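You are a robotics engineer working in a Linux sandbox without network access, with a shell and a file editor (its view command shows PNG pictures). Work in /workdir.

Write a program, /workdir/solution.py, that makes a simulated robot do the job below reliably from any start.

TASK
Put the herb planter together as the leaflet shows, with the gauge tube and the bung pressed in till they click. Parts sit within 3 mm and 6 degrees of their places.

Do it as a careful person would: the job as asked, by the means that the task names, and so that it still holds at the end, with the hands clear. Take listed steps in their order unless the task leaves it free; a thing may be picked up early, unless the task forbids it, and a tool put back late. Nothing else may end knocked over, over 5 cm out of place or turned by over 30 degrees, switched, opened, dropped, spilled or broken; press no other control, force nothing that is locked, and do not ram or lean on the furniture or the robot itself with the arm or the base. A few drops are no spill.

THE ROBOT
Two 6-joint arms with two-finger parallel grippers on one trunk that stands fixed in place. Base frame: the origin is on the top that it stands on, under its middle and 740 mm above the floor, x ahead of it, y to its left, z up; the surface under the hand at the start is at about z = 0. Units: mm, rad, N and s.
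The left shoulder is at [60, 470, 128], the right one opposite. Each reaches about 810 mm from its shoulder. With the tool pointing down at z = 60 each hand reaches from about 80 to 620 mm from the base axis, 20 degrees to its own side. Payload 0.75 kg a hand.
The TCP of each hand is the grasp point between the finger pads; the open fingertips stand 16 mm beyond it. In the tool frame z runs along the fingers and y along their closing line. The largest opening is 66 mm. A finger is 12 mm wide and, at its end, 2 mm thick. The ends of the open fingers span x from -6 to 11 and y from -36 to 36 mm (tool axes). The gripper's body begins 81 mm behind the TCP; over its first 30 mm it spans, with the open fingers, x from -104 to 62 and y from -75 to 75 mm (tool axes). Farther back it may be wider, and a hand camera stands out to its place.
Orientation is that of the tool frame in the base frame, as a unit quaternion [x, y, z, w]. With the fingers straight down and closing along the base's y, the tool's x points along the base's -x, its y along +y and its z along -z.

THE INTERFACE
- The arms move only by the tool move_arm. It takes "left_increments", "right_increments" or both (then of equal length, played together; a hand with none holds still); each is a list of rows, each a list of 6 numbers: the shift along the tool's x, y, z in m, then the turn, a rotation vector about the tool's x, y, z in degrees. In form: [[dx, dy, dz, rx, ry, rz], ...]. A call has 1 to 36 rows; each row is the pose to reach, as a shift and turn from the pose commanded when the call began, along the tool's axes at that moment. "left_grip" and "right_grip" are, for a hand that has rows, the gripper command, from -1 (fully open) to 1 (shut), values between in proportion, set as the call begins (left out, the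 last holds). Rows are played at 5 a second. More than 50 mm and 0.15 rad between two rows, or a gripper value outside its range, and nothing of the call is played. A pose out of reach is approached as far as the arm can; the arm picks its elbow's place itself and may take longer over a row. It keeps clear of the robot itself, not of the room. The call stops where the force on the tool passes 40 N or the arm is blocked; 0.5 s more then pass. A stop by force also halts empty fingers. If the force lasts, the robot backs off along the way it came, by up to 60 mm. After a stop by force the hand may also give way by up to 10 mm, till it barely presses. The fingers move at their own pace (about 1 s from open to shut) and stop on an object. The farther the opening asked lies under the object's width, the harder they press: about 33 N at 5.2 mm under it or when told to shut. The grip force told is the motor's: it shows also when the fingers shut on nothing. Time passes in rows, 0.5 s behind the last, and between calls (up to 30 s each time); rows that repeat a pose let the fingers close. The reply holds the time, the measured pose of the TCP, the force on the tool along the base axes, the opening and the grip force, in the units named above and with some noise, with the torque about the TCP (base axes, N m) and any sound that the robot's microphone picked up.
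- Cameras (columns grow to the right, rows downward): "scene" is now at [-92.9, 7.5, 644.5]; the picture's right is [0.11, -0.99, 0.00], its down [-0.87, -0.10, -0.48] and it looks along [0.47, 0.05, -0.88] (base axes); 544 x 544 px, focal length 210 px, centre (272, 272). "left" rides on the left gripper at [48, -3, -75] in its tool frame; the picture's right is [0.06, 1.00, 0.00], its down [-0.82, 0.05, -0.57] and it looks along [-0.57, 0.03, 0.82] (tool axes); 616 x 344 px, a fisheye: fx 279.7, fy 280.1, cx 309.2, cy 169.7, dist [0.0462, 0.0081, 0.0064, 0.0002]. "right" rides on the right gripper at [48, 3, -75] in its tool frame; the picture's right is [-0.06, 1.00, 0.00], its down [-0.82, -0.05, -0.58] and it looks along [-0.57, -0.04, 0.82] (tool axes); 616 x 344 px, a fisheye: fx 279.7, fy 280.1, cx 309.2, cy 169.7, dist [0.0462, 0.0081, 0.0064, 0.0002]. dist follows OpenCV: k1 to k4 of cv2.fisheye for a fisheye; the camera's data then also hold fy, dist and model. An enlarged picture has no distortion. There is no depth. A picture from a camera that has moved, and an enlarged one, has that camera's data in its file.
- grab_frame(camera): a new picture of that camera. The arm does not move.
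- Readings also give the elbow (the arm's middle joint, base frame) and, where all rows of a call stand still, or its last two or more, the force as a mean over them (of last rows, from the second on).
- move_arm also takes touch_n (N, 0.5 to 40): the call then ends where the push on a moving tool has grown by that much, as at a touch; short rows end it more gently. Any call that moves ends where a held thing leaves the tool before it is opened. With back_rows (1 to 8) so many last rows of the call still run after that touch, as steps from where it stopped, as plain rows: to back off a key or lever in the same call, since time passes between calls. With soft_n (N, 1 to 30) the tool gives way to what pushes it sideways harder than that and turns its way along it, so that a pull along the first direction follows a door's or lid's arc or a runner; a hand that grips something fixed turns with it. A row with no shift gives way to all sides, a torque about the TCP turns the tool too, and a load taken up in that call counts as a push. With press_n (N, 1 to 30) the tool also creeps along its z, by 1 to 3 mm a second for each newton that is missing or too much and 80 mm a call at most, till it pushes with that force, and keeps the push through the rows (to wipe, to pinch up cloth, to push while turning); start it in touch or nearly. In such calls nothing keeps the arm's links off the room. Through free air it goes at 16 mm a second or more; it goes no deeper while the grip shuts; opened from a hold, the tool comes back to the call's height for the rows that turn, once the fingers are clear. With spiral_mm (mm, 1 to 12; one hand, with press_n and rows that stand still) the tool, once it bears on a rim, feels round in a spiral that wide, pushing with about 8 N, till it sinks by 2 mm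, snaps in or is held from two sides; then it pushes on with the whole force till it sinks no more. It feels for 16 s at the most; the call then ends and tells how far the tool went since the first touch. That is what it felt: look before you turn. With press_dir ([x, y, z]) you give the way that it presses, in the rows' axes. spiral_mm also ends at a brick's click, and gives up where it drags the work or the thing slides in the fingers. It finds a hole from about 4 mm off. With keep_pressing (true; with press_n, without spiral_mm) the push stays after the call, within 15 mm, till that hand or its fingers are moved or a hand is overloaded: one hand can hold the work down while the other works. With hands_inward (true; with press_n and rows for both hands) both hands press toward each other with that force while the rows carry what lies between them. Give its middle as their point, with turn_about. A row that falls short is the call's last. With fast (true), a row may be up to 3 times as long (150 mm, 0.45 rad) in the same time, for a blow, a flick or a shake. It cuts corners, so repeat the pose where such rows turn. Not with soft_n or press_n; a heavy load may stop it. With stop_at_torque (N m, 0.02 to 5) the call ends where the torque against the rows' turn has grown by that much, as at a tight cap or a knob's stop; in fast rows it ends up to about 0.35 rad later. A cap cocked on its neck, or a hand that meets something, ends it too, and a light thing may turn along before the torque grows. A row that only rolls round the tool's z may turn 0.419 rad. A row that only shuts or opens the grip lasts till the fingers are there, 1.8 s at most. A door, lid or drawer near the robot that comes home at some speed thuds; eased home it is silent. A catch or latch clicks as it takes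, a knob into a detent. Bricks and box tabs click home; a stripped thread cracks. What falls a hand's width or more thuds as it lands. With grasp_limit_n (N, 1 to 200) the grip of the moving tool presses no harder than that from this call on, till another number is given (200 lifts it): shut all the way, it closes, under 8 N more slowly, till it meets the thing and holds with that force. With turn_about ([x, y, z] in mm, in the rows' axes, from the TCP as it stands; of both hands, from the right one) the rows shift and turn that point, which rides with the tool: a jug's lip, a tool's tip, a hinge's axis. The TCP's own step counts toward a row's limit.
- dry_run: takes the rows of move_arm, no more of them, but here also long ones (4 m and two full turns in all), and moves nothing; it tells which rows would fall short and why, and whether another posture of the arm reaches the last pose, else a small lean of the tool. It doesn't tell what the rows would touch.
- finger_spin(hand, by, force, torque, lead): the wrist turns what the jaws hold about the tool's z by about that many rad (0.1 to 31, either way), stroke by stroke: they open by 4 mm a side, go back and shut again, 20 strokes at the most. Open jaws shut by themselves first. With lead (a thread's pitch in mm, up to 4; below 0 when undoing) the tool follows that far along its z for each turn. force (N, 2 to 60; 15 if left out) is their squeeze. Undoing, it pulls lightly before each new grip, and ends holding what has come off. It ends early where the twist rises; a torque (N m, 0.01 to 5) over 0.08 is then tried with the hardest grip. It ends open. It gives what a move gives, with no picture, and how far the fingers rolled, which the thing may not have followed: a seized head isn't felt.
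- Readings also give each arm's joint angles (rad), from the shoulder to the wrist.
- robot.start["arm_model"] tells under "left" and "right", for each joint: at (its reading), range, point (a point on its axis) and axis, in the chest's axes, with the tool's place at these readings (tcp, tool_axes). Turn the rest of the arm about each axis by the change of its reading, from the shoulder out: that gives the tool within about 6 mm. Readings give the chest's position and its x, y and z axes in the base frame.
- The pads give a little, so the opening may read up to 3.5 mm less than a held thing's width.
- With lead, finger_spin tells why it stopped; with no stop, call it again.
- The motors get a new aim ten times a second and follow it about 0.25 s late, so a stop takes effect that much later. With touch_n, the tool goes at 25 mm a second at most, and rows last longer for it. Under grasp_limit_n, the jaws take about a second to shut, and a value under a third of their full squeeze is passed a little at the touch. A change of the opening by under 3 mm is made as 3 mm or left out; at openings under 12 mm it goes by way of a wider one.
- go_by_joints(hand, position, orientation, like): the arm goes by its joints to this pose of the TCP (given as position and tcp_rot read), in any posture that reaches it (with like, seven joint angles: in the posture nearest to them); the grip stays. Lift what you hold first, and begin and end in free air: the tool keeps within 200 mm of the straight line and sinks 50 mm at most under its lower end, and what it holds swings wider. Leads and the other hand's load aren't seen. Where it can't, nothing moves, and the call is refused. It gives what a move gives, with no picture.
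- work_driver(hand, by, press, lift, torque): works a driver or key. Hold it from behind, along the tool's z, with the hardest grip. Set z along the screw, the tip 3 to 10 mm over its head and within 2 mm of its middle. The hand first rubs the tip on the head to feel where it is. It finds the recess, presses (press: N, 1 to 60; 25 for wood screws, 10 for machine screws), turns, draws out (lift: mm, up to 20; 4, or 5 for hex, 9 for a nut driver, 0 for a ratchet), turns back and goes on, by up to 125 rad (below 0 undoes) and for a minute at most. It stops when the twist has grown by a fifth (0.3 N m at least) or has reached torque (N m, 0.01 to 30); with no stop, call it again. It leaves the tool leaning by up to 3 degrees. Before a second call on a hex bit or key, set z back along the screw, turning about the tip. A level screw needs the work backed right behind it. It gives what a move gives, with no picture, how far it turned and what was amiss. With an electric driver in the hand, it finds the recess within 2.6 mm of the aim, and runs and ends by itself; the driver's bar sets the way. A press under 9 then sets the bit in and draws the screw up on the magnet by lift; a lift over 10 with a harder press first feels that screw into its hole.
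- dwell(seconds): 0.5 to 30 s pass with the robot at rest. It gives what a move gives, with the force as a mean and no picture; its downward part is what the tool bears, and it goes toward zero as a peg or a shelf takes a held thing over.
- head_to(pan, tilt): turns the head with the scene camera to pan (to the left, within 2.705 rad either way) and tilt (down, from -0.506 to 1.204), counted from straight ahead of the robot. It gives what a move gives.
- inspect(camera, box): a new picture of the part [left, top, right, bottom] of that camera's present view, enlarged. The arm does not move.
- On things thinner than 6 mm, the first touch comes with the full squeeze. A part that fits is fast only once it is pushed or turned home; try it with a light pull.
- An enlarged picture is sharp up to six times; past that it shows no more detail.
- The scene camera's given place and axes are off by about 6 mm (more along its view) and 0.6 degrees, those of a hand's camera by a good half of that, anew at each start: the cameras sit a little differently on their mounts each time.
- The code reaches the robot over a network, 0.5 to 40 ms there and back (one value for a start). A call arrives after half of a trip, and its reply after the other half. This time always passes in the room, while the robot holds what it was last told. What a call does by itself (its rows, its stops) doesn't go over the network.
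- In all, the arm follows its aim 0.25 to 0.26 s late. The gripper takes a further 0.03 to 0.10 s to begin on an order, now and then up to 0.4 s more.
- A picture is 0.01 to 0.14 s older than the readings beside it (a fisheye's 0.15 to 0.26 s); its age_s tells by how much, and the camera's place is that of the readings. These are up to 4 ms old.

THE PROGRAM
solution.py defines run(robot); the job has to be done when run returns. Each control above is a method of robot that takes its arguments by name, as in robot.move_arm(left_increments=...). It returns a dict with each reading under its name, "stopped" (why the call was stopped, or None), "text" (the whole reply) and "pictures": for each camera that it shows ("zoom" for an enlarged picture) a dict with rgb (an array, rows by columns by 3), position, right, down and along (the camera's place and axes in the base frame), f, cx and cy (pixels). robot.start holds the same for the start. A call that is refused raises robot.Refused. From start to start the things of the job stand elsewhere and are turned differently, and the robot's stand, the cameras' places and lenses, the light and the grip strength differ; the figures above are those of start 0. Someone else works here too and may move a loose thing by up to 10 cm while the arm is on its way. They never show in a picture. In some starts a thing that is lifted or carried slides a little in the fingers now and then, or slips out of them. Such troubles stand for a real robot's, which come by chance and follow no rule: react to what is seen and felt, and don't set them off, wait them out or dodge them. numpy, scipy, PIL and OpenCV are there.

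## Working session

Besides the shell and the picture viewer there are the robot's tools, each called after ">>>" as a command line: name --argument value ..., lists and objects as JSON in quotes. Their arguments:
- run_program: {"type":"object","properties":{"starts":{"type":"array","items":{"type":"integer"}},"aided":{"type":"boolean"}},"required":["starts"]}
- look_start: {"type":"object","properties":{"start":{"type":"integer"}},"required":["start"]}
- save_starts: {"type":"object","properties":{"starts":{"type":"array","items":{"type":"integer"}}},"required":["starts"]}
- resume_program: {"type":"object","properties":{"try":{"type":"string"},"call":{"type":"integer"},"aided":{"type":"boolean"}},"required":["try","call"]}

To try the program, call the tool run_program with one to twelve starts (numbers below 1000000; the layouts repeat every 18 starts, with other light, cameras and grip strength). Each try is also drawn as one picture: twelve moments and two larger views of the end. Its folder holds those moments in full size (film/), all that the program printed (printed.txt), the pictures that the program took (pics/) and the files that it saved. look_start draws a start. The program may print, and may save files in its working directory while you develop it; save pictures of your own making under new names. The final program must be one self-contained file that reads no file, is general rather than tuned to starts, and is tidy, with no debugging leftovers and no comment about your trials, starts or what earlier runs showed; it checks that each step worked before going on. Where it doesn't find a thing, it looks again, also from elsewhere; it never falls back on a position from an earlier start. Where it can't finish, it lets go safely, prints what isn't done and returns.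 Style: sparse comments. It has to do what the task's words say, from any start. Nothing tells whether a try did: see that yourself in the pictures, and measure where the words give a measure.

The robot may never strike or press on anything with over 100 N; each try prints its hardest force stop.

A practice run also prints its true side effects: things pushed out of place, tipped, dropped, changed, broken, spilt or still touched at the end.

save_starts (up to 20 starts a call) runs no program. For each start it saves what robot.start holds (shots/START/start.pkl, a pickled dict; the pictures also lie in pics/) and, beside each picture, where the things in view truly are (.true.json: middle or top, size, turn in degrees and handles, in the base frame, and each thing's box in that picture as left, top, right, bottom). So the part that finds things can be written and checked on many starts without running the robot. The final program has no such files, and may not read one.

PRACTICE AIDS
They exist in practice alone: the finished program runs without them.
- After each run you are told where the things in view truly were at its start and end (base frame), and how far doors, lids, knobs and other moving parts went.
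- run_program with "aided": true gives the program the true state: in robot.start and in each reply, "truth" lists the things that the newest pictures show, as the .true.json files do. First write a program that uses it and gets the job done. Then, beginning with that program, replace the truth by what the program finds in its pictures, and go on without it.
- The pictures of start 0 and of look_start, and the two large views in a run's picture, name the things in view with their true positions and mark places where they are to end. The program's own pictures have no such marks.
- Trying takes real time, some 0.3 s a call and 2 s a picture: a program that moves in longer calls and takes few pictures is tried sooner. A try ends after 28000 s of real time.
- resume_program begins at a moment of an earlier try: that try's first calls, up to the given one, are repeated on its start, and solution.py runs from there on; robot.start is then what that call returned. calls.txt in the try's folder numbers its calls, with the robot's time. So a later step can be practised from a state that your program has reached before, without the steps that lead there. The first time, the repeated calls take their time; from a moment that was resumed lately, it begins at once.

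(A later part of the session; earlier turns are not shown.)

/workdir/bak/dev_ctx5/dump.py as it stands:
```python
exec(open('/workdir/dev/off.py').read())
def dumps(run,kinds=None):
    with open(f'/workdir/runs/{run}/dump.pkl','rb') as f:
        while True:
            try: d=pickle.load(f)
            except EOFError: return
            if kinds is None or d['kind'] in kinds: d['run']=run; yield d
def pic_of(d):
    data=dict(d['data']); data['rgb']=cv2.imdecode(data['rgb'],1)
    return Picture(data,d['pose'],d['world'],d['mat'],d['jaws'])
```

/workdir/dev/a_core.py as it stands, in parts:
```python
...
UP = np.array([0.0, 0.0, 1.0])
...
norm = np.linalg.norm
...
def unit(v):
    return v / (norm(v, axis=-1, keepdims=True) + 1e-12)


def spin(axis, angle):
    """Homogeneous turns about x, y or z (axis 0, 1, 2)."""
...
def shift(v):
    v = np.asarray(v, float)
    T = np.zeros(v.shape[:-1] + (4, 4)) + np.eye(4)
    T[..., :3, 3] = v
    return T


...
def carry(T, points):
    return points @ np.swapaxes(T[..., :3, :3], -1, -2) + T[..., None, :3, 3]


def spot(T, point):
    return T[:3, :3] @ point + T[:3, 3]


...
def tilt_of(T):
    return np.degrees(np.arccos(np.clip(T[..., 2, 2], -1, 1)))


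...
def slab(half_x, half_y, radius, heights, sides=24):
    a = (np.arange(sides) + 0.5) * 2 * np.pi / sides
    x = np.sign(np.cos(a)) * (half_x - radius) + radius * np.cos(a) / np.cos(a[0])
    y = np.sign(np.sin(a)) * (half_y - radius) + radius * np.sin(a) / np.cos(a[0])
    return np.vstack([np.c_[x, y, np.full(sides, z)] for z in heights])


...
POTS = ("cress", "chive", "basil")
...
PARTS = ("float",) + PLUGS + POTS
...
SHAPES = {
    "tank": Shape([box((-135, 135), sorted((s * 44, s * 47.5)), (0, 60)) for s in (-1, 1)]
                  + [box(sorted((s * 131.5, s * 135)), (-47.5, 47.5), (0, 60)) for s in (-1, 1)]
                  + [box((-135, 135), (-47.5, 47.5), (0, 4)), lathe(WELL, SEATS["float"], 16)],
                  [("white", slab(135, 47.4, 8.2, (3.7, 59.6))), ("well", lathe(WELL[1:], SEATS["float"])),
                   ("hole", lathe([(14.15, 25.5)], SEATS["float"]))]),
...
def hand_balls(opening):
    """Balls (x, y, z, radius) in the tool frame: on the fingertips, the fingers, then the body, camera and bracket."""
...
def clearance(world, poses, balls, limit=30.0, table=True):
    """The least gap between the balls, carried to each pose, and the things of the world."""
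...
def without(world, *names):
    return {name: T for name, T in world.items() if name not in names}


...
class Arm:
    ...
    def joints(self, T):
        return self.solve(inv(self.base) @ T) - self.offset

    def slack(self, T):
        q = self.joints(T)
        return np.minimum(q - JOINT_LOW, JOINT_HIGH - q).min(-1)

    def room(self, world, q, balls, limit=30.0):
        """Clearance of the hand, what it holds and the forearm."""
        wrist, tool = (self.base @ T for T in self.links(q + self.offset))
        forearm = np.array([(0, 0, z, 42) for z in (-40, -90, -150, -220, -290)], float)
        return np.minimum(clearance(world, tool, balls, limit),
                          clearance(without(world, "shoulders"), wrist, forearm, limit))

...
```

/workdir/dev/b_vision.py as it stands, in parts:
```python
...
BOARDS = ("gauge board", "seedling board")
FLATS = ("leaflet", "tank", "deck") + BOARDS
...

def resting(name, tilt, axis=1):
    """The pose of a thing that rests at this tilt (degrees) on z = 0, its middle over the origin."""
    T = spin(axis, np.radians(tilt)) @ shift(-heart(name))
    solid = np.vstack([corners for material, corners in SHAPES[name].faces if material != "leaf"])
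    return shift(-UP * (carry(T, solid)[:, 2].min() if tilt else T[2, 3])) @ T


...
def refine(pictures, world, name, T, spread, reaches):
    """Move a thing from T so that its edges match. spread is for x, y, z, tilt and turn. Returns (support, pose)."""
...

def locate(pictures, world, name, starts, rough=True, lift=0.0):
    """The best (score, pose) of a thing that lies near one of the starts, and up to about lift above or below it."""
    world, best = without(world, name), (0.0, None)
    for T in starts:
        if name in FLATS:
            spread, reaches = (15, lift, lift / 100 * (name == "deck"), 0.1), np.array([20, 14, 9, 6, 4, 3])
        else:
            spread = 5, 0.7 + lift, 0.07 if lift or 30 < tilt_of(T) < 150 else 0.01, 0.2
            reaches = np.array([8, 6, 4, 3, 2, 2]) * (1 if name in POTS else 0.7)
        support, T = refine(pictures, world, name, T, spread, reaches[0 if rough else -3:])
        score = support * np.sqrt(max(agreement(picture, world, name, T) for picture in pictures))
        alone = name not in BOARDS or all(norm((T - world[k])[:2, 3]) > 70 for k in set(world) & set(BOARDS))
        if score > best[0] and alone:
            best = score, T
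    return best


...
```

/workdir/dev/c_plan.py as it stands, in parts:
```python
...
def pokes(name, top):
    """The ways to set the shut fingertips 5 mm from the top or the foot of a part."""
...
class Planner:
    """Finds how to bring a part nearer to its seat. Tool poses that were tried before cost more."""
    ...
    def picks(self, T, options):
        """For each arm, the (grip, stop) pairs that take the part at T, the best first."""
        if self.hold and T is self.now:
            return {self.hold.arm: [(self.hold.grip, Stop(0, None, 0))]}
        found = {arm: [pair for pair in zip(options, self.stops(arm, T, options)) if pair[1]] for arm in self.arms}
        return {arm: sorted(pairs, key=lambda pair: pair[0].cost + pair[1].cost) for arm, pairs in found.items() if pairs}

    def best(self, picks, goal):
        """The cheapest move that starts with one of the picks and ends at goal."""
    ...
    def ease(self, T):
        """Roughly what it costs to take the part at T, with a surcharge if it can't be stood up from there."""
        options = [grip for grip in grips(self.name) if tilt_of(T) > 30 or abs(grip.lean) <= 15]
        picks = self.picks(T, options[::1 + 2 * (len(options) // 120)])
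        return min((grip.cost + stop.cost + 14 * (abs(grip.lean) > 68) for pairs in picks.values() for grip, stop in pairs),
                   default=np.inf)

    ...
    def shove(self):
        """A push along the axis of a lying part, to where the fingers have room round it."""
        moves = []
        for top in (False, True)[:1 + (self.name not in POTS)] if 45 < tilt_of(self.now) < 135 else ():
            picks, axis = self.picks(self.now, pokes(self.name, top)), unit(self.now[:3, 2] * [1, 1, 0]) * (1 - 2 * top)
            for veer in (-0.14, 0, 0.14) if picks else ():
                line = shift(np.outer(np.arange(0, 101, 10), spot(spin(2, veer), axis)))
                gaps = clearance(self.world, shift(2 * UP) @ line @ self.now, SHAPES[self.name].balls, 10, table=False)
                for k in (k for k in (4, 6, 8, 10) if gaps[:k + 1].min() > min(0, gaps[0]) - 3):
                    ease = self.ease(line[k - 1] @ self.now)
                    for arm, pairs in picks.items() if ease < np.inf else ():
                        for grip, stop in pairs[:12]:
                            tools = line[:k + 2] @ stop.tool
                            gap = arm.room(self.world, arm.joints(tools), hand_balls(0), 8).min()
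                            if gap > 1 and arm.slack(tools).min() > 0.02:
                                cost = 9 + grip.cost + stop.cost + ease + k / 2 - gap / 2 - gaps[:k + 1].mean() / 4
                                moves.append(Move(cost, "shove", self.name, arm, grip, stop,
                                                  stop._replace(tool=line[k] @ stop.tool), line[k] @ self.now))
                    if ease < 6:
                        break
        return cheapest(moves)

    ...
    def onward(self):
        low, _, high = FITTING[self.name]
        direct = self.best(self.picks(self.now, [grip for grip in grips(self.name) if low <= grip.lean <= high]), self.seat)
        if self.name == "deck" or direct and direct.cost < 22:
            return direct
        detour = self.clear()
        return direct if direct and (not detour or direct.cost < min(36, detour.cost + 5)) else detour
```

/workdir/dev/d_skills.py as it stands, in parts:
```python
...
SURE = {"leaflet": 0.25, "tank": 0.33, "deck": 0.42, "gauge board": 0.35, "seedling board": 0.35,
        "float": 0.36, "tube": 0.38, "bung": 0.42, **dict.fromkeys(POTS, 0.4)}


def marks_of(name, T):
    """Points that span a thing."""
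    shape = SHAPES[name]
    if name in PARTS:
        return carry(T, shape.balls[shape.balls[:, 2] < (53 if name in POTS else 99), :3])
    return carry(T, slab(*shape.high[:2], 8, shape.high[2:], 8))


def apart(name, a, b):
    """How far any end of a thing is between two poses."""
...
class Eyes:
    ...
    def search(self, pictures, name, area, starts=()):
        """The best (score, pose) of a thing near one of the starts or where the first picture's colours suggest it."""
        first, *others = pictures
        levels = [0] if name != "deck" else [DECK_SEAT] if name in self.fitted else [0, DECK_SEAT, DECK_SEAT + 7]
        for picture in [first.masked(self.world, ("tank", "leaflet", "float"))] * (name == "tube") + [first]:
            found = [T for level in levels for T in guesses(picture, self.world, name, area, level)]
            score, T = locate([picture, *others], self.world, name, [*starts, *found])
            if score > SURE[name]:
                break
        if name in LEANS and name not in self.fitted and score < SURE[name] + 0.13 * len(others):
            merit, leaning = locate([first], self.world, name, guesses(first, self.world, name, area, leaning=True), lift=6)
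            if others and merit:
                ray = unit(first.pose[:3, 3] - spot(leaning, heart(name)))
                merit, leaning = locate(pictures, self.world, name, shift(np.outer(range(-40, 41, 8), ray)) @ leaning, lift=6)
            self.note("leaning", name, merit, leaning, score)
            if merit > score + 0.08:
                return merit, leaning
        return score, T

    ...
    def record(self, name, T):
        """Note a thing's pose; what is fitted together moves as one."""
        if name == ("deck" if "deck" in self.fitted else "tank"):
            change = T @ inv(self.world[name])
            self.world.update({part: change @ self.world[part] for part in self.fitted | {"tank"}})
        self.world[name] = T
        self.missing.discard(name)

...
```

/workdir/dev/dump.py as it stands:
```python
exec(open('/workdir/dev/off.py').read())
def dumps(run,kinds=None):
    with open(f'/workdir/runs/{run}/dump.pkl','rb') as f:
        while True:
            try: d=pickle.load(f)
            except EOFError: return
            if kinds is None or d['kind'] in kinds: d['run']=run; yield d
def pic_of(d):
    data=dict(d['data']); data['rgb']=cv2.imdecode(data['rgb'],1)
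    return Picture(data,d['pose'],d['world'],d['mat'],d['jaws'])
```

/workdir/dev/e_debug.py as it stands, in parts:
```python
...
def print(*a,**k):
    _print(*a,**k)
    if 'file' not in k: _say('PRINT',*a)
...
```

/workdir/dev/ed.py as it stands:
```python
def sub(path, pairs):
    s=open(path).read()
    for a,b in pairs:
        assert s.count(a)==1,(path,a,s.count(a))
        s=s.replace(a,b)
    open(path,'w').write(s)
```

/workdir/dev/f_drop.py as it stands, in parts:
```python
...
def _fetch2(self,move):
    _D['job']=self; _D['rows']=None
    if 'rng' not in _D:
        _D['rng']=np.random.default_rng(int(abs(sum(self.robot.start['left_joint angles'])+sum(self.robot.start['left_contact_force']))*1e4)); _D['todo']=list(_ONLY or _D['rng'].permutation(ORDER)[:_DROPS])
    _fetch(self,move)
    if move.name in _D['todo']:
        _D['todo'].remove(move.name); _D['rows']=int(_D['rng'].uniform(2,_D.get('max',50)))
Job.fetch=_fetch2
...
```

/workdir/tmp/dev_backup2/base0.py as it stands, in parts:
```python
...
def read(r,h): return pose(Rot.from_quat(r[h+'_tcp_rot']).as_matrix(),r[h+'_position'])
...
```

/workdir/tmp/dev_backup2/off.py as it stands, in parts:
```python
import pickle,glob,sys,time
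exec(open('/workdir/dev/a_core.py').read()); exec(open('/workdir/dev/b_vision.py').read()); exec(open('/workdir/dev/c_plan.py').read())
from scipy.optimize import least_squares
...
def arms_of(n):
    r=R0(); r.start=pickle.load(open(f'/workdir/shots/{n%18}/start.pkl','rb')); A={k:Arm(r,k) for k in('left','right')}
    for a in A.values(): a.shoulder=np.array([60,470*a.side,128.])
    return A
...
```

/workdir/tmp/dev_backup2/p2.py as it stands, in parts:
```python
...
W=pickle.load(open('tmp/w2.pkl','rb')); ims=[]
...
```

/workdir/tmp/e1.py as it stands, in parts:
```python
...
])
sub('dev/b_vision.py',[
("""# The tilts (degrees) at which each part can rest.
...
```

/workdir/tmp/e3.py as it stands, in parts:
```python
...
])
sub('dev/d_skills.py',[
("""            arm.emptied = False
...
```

View /workdir/tmp/m.png

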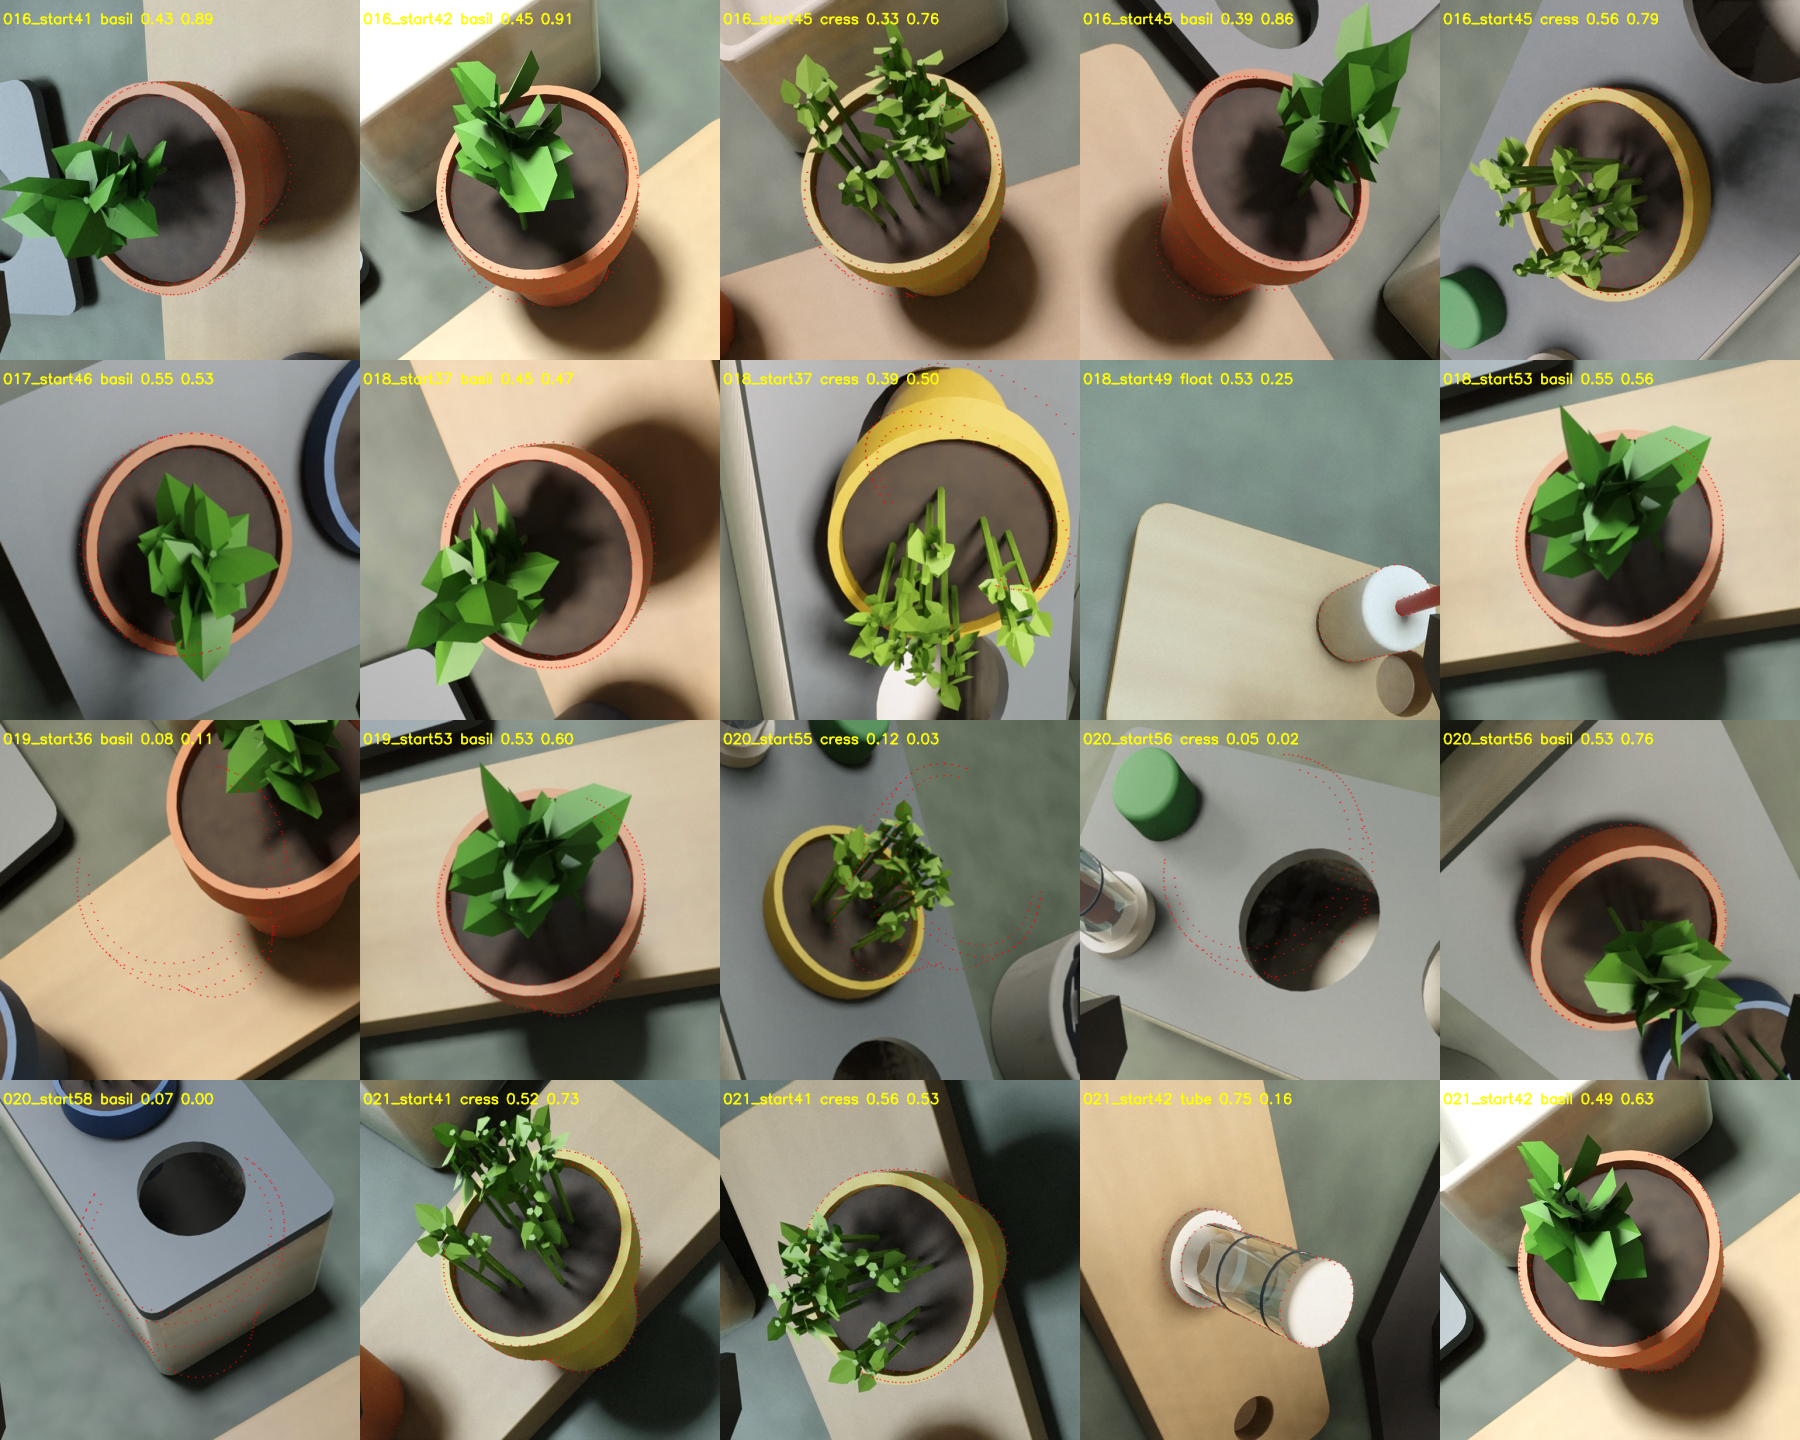

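```bash
cd /workdir; cat > tmp/e4.py <<'EOF'
import sys; sys.path.insert(0,'dev')
from ed import sub
marks='''def marks_of(name, T):
    """Points that span a thing."""
    shape = SHAPES[name]
    if name in PARTS:
        return carry(T, shape.balls[shape.balls[:, 2] < (53 if name in POTS else 99), :3])
    return carry(T, slab(*shape.high[:2], 8, shape.high[2:], 8))


'''
sub('dev/d_skills.py',[
(marks,''),
('"tube": 0.38','"tube": 0.32'),
("score < SURE[name] + 0.13 * len(others):","score < (0.55 if others else SURE[name]):"),
("""        if score > SURE[name]:
            self.record(name, T)
            self.scores[name] = locate([self.scene], self.world, name, [T], rough=False)[0]
            self.unsure.discard(name)
        return score > SURE[name]
""","""        if score <= SURE[name]:
            return False
        # Any white edge may pass for the clear tube from afar.
        if name == "tube" and picture and refine([picture], self.world, name, T, (1, 1, 0.01, 0.01), (2, 1.5))[0] < 0.52:
            return False
        self.record(name, T)
        self.scores[name] = locate([self.scene], self.world, name, [T], rough=False)[0]
        self.unsure.discard(name)
        return True
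"""),
])
sub('dev/b_vision.py',[
('def resting(name',marks+'def resting(name'),
('''def locate(pictures''','''def possible(world, name, T):
    """Whether there is room for a thing at T."""
    if name in BOARDS:
        return all(norm((T - world[other])[:2, 3]) > 70 for other in set(world) & set(BOARDS))
    solid = {other: world[other] for other in set(world) & {"leaflet", "stand"}}
    return name in FLATS or clearance(solid, T, np.pad(marks_of(name, np.eye(4)), ((0, 0), (0, 1)))) > -9


def locate(pictures'''),
("""        alone = name not in BOARDS or all(norm((T - world[k])[:2, 3]) > 70 for k in set(world) & set(BOARDS))
        if score > best[0] and alone:
""","""        if score > best[0] and possible(world, name, T):
"""),
])
sub('dev/c_plan.py',[
("np.arange(0, 101, 10), spot(spin(2, veer)","np.arange(0, 251, 10), spot(spin(2, veer)"),
("for k in (4, 6, 8, 10) if","for k in (4, 6, 8, 10, 14, 19, 24) if"),
("""                    if ease < 6:
                        break""","""                    if ease < 6 or moves and k >= 10:
                        break"""),
])
EOF
python3 tmp/e4.py; cat dev/p2.py | head -30; cat > tmp/a5.py <<'EOF'
exec(open('/workdir/dev/dump.py').read())
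d=list(dumps('021_start41',['world']))[-1]; W=d['world']; A=list(arms_of(41).values())
t=time.time(); P=Planner(A,W,'chive'); print(tilt_of(W['chive']),clearance(without(W,'chive'),W['chive'],SHAPES['chive'].balls,table=False))
print({a.name:len(p) for a,p in P.picks(P.now,pokes('chive',False)).items()})
m=P.onward(); print(m and (m.kind,m.cost,m.goal[:3,3],P.now[:3,3]),time.time()-t)
EOF
python3 tmp/a5.py
```

```text
exec(open('/workdir/dev/off.py').read())
W=pickle.load(open('tmp/w2.pkl','rb')); ims=[]
for n in (23,27,30,31,22,18):
    w=W[n]; c=spot(w['tube'],heart('tube')); im=np.full((520,520,3),255,np.uint8)
    def px(P): return np.c_[260-2.4*(P[:,1]-c[1]),260-2.4*(P[:,0]-c[0])].astype(np.int32)
    for k,T in w.items():
        for m,P in SHAPES[k].faces:
            cv2.polylines(im,[cv2.convexHull(px(carry(T,P)))],True,(0,0,255) if k=='tube' else (0,0,0),1,cv2.LINE_AA)
    b=SHAPES['tube'].balls; print(n%18,c,{k:round(float(clearance({k:T},w['tube'],np.c_[lathe([(11,0),(14.4,9),(14.4,13),(11,14),(11,40),(11,65)]),np.zeros(288)],60,False)),1) for k,T in w.items() if k in('tank','deck','gauge board','bung','float')})
    cv2.putText(im,str(n%18),(10,30),0,1,(255,0,0),2); ims.append(im)
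grid(ims,3,'tmp/a.png')
77.65567328535928 -0.116119384765625
{'left': 2}
None 1.427718162536621
```

```bash
cd /workdir; cat > tmp/a5.py <<'EOF'
exec(open('/workdir/dev/dump.py').read())
d=list(dumps('021_start41',['world']))[-1]; W=d['world']; A=list(arms_of(41).values())
self=P=Planner(A,W,'chive'); top=False
picks, axis = self.picks(self.now, pokes(self.name, top)), unit(self.now[:3, 2] * [1, 1, 0]) * (1 - 2 * top)
print([(g.lean,round(s.cost,1)) for g,s in picks[A[0]]], len(pokes('chive',False)))
for veer in (-0.3,-0.14, 0, 0.14,0.3):
    line = shift(np.outer(np.arange(0, 251, 10), spot(spin(2, veer), axis)))
    gaps = clearance(self.world, shift(2 * UP) @ line @ self.now, SHAPES[self.name].balls, 10, table=False)
    print(veer,gaps.round()); print('  ease',[round(float(self.ease(line[k-1]@self.now)),1) for k in (4,6,8,10,14,19,24)])
    for arm,pairs in picks.items():
        for grip,stop in pairs:
            tools=line@stop.tool; print('  room',arm.room(self.world, arm.joints(tools), hand_balls(0), 8).round(),arm.slack(tools).round(2)[::5])
EOF
python3 tmp/a5.py
```

```text
[(75, np.float64(7.2)), (75, np.float64(15.7))] 44
-0.3 [-0. -1. -1. -1. -1. -2. -1.  0. -1. -3. -4. -7. -7. -8. -6. -6. -4. -3. -2. -2. -2. -3. -7. -9. -9. -9.]
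  ease [inf, inf, inf, inf, inf, inf, 4.9]
  room [  6.   3.   1.  -3.  -6.  -6.  -6.  -6.  -6.  -6.  -6.  -6.  -7. -10. -13. -14. -23. -23. -28. -32. -27. -28. -21. -21. -19. -13.] [0.12 0.16 0.22 0.31 0.42 0.27]
  room [  0.   0.  -3.  -6.  -7.  -7.  -7.  -7.  -9. -10. -10. -10. -10. -10. -14. -15. -15. -22. -26. -25. -16. -19. -19. -23. -24. -24.] [0.26 0.28 0.32 0.3  0.18 0.07]
-0.14 [-0. -2. -0. -1. -1. -1. -2. -2. -2. -2. -2. -2. -4. -6. -2. -4. -4. -7. -1. -2. -1. -7. -7. -9. -9. -9.]
  ease [inf, inf, inf, inf, inf, inf, 4.8]
  room [  6.   5.   3.  -0.  -1.  -1.  -3.  -5.  -6.  -6.  -6.  -6.  -6.  -6.  -6. -10. -10. -11. -11. -11. -18. -20. -20. -25. -21. -27.] [0.12 0.17 0.24 0.34 0.41 0.18]
  room [  0.   0.  -0.  -2.  -4.  -5.  -7.  -7.  -7.  -7.  -7.  -8. -10. -11. -12. -14. -21. -23. -23. -18. -10. -16. -20. -17. -24. -20.] [0.26 0.29 0.34 0.34 0.22 0.11]
0 [-0. -0. -1. -1. -1. -2. -2. -2. -1. -1. -1. -0. -0.  0. -0. -0.  1.  1.  1.  1. -0. -7. -7. -9. -9. -9.]
  ease [inf, inf, inf, inf, inf, 2.0, 4.7]
  room [  6.   5.   5.   2.  -1.  -1.  -1.  -1.  -1.  -1.  -1.  -1.  -1.  -1.  -2.  -5.  -5. -10. -13. -12.  -6.  -5. -12. -17. -17. -14.] [0.12 0.18 0.26 0.36 0.37 0.1 ]
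  room [  0.   0.  -2.  -5.  -6.  -6.  -6.  -3.   0.   0.   0.  -0.  -0.  -5. -11. -12. -12. -15. -14.  -9. -12. -19. -19. -21. -25. -19.] [ 0.26  0.3   0.37  0.37  0.27 -0.07]
0.14 [-0.  1.  2.  3.  4.  5.  6.  8.  9. 10. 10. 10. 10. 10. 10. 10.  9.  5.  2.  1. -0. -5. -7. -9. -9. -9.]
  ease [inf, inf, 27.3, 21.9, 7.4, 2.0, 4.7]
  room [  6.   6.   5.   5.  -0.   1.   2.   3.   4.   5.   6.   7.   7.  -2. -10. -11. -11. -18. -21. -17. -12.  -4.  -8.  -8. -15. -16.] [ 0.12  0.19  0.27  0.38  0.34 -0.07]
  room [  0.   1.  -4.  -9. -11. -11.  -7.  -6.  -6.   1.   8.   8.   8.   8.   8.   7.   8.   8.   8.   8.   3.  -1.  -1.   2.   1.   0.] [ 0.26  0.31  0.39  0.41  0.3  -0.22]
0.3 [-0.  3.  5.  8. 10. 10. 10. 10. 10. 10. 10. 10. 10. 10. 10. 10. 10.  7.  5.  1.  1. -0. -5. -7. -9. -9.]
  ease [25.7, 8.5, 5.8, 4.7, 2.6, 2.0, 4.6]
  room [  6.   4.   4.   5.   6.   8.   8.   8.   8.   8.   8.   8.   5.  -4. -11. -11. -11. -13. -15. -12. -11. -10. -17. -17. -10. -12.] [ 0.12  0.2   0.29  0.4   0.32 -0.22]
  room [  0.   2.  -6. -13. -16. -16. -15. -11.  -6.  -6.   1.   8.   8.   8.   8.   8.   8.   8.   8.   8.   8.   8.   8.   8.   8.   8.] [ 0.26  0.32  0.41  0.46  0.27 -0.22]
```

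```bash
cd /workdir; cat > tmp/e5.py <<'EOF'
import sys; sys.path.insert(0,'dev')
from ed import sub
sub('dev/c_plan.py',[
("np.arange(0, 251, 10), spot(spin(2, veer)","np.arange(0, 201, 10), spot(spin(2, veer)"),
("for k in (4, 6, 8, 10, 14, 19, 24) if","for k in (4, 6, 8, 10, 14, 19) if"),
("for veer in (-0.14, 0, 0.14) if picks else ():","for veer in (0, -0.14, 0.14, -0.3, 0.3) if picks else ():\n                if moves and abs(veer) > 0.2:\n                    break"),
])
EOF
python3 tmp/e5.py; cat > tmp/a5.py <<'EOF'
exec(open('/workdir/dev/dump.py').read())
d=list(dumps('021_start41',['world']))[-1]; W=d['world']; A=list(arms_of(41).values())
t=time.time(); P=Planner(A,W,'chive')
m=P.onward(); print(m and (m.kind,m.cost,m.goal[:3,3],P.now[:3,3]),time.time()-t)
EOF
python3 tmp/a5.py; sed -i "s/^_DROPS=3; _ONLY=.*/_DROPS=3; _ONLY=['deck','cress','chive','basil']/" dev/f_drop.py; sed -i "s/_D\['rng'\].uniform(2,_D.get('max',50))/_D['rng'].uniform(2,28 if move.name=='deck' else 50)/" dev/f_drop.py; ./build.sh dev/e_debug.py dev/f_drop.py
```

```text
('shove', np.float64(27.27702577364377), array([299.67, -16.24,  17.78]), array([268.43,  57.41,  17.78])) 1.7946507930755615
 1869 11752 96598 solution.py
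```

>>> run_program --starts '[45,41,37,40,44,48]' --aided true

```text
start 45: the program ran to its end; ended at 1044 s after 778 calls; force stops 1, the hardest at 40 N; side effects: none; picture: runs/022_start45/film.png
truly, at the start (base frame, mm): planter tank middle [217.0, -29.0, 30.0], turned -89.0 degrees; planter deck middle [377.0, -31.0, 7.0], turned -89.0 degrees; basil seedling middle [321.0, 156.0, 62.0], turned -20.0 degrees; chive seedling middle [407.0, 312.0, 27.0], turned 71.0 degrees; cress seedling middle [226.0, 171.0, 62.0], turned 53.0 degrees; level float middle [363.0, -157.0, 16.0], turned 3.0 degrees; gauge tube middle [198.0, -180.0, 13.0], turned 91.0 degrees; filler bung middle [215.0, -245.0, 21.0], turned -90.0 degrees; seedling board middle [283.0, 190.0, 9.0], turned -102.0 degrees; gauge board middle [285.0, -245.0, 9.0], turned -90.0 degrees; planter leaflet middle [562.0, 48.0, 133.0], turned -89.0 degrees
truly, at the end (base frame, mm): planter tank middle [216.0, -30.0, 30.0], turned -89.0 degrees; planter deck middle [217.0, -31.0, 60.0], turned -90.0 degrees; basil seedling middle [215.0, 60.0, 70.0], turned 82.0 degrees; chive seedling middle [217.0, -5.0, 70.0], turned -91.0 degrees; cress seedling middle [216.0, -70.0, 70.0], turned 124.0 degrees; level float middle [237.0, -135.0, 49.0], turned 63.0 degrees; gauge tube middle [237.0, -136.0, 91.0], turned 73.0 degrees; filler bung middle [195.0, -136.0, 69.0], turned -85.0 degrees; gauge board middle [285.0, -245.0, 9.0], turned -90.0 degrees; seedling board middle [283.0, 190.0, 9.0], turned -102.0 degrees
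the held thing left the tool
the held thing left the tool
the held thing left the tool
the held thing left the tool
the planter is put together

start 41: the program ran to its end; ended at 964 s after 726 calls; force stops 0; side effects: none; picture: runs/022_start41/film.png
truly, at the start (base frame, mm): planter tank middle [203.0, -17.0, 30.0], turned -82.0 degrees; planter deck middle [346.0, -39.0, 7.0], turned -84.0 degrees; basil seedling middle [317.0, 180.0, 62.0], turned -46.0 degrees; chive seedling middle [395.0, 211.0, 62.0], turned 90.0 degrees; cress seedling middle [236.0, 224.0, 62.0], turned 93.0 degrees; level float middle [380.0, -244.0, 63.0], turned -69.0 degrees; gauge tube middle [224.0, -191.0, 13.0], turned -84.0 degrees; filler bung middle [172.0, -243.0, 12.0], turned 91.0 degrees; seedling board middle [285.0, 190.0, 9.0], turned -90.0 degrees; gauge board middle [295.0, -238.0, 9.0], turned -86.0 degrees; planter leaflet middle [569.0, -41.0, 133.0], turned -92.0 degrees
truly, at the end (base frame, mm): planter tank middle [200.0, -24.0, 30.0], turned -86.0 degrees; planter deck middle [200.0, -23.0, 60.0], turned -86.0 degrees; basil seedling middle [193.0, 69.0, 70.0], turned -75.0 degrees; chive seedling middle [199.0, 3.0, 70.0], turned 105.0 degrees; cress seedling middle [203.0, -60.0, 70.0], turned -31.0 degrees; level float middle [228.0, -126.0, 49.0], turned -50.0 degrees; gauge tube middle [228.0, -127.0, 91.0], turned -171.0 degrees; filler bung middle [186.0, -130.0, 70.0], turned -48.0 degrees; gauge board middle [296.0, -237.0, 9.0], turned -87.0 degrees; seedling board middle [285.0, 190.0, 9.0], turned -90.0 degrees
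the held thing left the tool
the held thing left the tool
the held thing left the tool
the held thing left the tool
the planter is put together

start 37: the program ran to its end; ended at 1183 s after 889 calls; force stops 0; side effects: none; picture: runs/022_start37/film.png
truly, at the start (base frame, mm): planter tank middle [159.0, 28.0, 30.0], turned -71.0 degrees; planter deck middle [319.0, 21.0, 7.0], turned -89.0 degrees; basil seedling middle [227.0, 255.0, 62.0], turned -15.0 degrees; chive seedling middle [324.0, 210.0, 62.0], turned 85.0 degrees; cress seedling middle [31.0, 255.0, 27.0], turned -103.0 degrees; level float middle [221.0, -126.0, 45.0], turned -36.0 degrees; gauge tube middle [281.0, -277.0, 13.0], turned -118.0 degrees; filler bung middle [297.0, -131.0, 13.0], turned -3.0 degrees; gauge board middle [235.0, -195.0, 9.0], turned -90.0 degrees; planter leaflet middle [505.0, 60.0, 133.0], turned -89.0 degrees; seedling board middle [235.0, 240.0, 9.0], turned -90.0 degrees
truly, at the end (base frame, mm): planter tank middle [152.0, 30.0, 30.0], turned -74.0 degrees; planter deck middle [153.0, 31.0, 60.0], turned -74.0 degrees; basil seedling middle [126.0, 118.0, 70.0], turned -19.0 degrees; chive seedling middle [145.0, 57.0, 70.0], turned 124.0 degrees; cress seedling middle [164.0, -6.0, 70.0], turned -115.0 degrees; level float middle [201.0, -65.0, 49.0], turned -20.0 degrees; gauge tube middle [202.0, -64.0, 91.0], turned -111.0 degrees; filler bung middle [162.0, -76.0, 69.0], turned 134.0 degrees; seedling board middle [235.0, 240.0, 9.0], turned -90.0 degrees; gauge board middle [235.0, -195.0, 9.0], turned -90.0 degrees
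the held thing left the tool
the held thing left the tool
the cress slid in the fingers
the held thing left the tool
the held thing left the tool
the planter is put together

start 40: the program ran to its end; ended at 960 s after 715 calls; force stops 0; side effects: none; picture: runs/022_start40/film.png
truly, at the start (base frame, mm): planter tank middle [113.0, 70.0, 30.0], turned -89.0 degrees; planter deck middle [260.0, 70.0, 7.0], turned -90.0 degrees; basil seedling middle [177.0, 325.0, 62.0], turned 14.0 degrees; chive seedling middle [262.0, 157.0, 32.0], turned -179.0 degrees; cress seedling middle [286.0, 331.0, 62.0], turned -118.0 degrees; level float middle [305.0, -137.0, 45.0], turned -16.0 degrees; gauge tube middle [214.0, -87.0, 13.0], turned -111.0 degrees; filler bung middle [224.0, -195.0, 12.0], turned 105.0 degrees; seedling board middle [185.0, 290.0, 9.0], turned -90.0 degrees; planter leaflet middle [460.0, 94.0, 133.0], turned -85.0 degrees; gauge board middle [185.0, -145.0, 9.0], turned -90.0 degrees
truly, at the end (base frame, mm): planter tank middle [110.0, 58.0, 30.0], turned -89.0 degrees; planter deck middle [110.0, 58.0, 60.0], turned -89.0 degrees; basil seedling middle [109.0, 150.0, 70.0], turned -153.0 degrees; chive seedling middle [110.0, 84.0, 70.0], turned 37.0 degrees; cress seedling middle [110.0, 19.0, 70.0], turned 87.0 degrees; level float middle [132.0, -46.0, 49.0], turned 160.0 degrees; gauge tube middle [131.0, -47.0, 91.0], turned 94.0 degrees; filler bung middle [89.0, -48.0, 69.0], turned 41.0 degrees; seedling board middle [185.0, 290.0, 9.0], turned -90.0 degrees; gauge board middle [185.0, -146.0, 9.0], turned -90.0 degrees
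the held thing left the tool
the held thing left the tool
the held thing left the tool
the held thing left the tool
the planter is put together

start 44: the program ran to its end; ended at 1014 s after 773 calls; force stops 6, the hardest at 43 N; side effects: none; picture: runs/022_start44/film.png
truly, at the start (base frame, mm): planter tank middle [227.0, -32.0, 30.0], turned -92.0 degrees; planter deck middle [376.0, -31.0, 7.0], turned -95.0 degrees; basil seedling middle [280.0, 181.0, 62.0], turned 93.0 degrees; chive seedling middle [422.0, 299.0, 27.0], turned -52.0 degrees; cress seedling middle [191.0, 177.0, 62.0], turned 24.0 degrees; level float middle [136.0, -225.0, 12.0], turned 86.0 degrees; gauge tube middle [303.0, -249.0, 43.0], turned -91.0 degrees; filler bung middle [395.0, -186.0, 12.0], turned 177.0 degrees; seedling board middle [304.0, 189.0, 9.0], turned -84.0 degrees; gauge board middle [303.0, -249.0, 9.0], turned -91.0 degrees; planter leaflet middle [556.0, -33.0, 133.0], turned -93.0 degrees
truly, at the end (base frame, mm): planter tank middle [228.0, -28.0, 30.0], turned -92.0 degrees; planter deck middle [229.0, -28.0, 60.0], turned -92.0 degrees; basil seedling middle [280.0, 181.0, 62.0], turned 93.0 degrees; chive seedling middle [422.0, 299.0, 27.0], turned -52.0 degrees; cress seedling middle [191.0, 177.0, 62.0], turned 24.0 degrees; level float middle [205.0, -126.0, 49.0], turned 169.0 degrees; gauge tube middle [245.0, -133.0, 91.0], turned -118.0 degrees; filler bung middle [270.0, -334.0, 12.0], turned 137.0 degrees; gauge board middle [303.0, -249.0, 9.0], turned -91.0 degrees; seedling board middle [304.0, 189.0, 9.0], turned -84.0 degrees
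the held thing left the tool
the right arm: stopped in row 2 (right hand): the force on the tool passed its limit at 40 N (the readings are from after the stop); the commanded pose is now the measured one
the bung did not find its place
the right arm: stopped in row 2 (right hand): the force on the tool passed its limit at 40 N (the readings are from after the stop); the commanded pose is now the measured one
the right arm: stopped in row 2 (right hand): the force on the tool passed its limit at 40 N (the readings are from after the stop); the commanded pose is now the measured one
the right arm: stopped in row 2 (right hand): the force on the tool passed its limit at 43 N (the readings are from after the stop); the commanded pose is now the measured one
the right arm: stopped in row 2 (right hand): the force on the tool passed its limit at 40 N (the readings are from after the stop); the commanded pose is now the measured one
the bung did not find its place
the right arm: stopped in row 2 (right hand): the force on the tool passed its limit at 40 N (the readings are from after the stop); the commanded pose is now the measured one
not done: bung, cress, chive, basil

start 48: the program ran to its end; ended at 1003 s after 724 calls; force stops 0; side effects: none; picture: runs/022_start48/film.png
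truly, at the start (base frame, mm): planter tank middle [277.0, 19.0, 30.0], turned -90.0 degrees; planter deck middle [391.0, 22.0, 7.0], turned -91.0 degrees; basil seedling middle [268.0, 382.0, 27.0], turned -179.0 degrees; chive seedling middle [405.0, 211.0, 62.0], turned 26.0 degrees; cress seedling middle [165.0, 172.0, 27.0], turned -61.0 degrees; level float middle [403.0, -100.0, 17.0], turned -3.0 degrees; gauge tube middle [274.0, -131.0, 13.0], turned 85.0 degrees; filler bung middle [268.0, -196.0, 21.0], turned -90.0 degrees; gauge board middle [338.0, -196.0, 9.0], turned -90.0 degrees; planter leaflet middle [604.0, 49.0, 133.0], turned -94.0 degrees; seedling board middle [335.0, 240.0, 9.0], turned -90.0 degrees
truly, at the end (base frame, mm): planter tank middle [279.0, 16.0, 30.0], turned -90.0 degrees; planter deck middle [280.0, 15.0, 60.0], turned -90.0 degrees; basil seedling middle [268.0, 382.0, 27.0], turned -179.0 degrees; chive seedling middle [208.0, 319.0, 27.0], turned 38.0 degrees; cress seedling middle [280.0, -23.0, 70.0], turned -4.0 degrees; level float middle [299.0, -90.0, 49.0], turned 23.0 degrees; gauge tube middle [300.0, -90.0, 91.0], turned 30.0 degrees; filler bung middle [258.0, -90.0, 69.0], turned 8.0 degrees; seedling board middle [335.0, 240.0, 9.0], turned -90.0 degrees; gauge board middle [338.0, -196.0, 9.0], turned -90.0 degrees
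the held thing left the tool
the held thing left the tool
the held thing left the tool
the chive is not where it was
the chive slid in the fingers
there is no way to move the chive
there is no way to move the chive
there is no way to move the chive
not done: chive, basil
```

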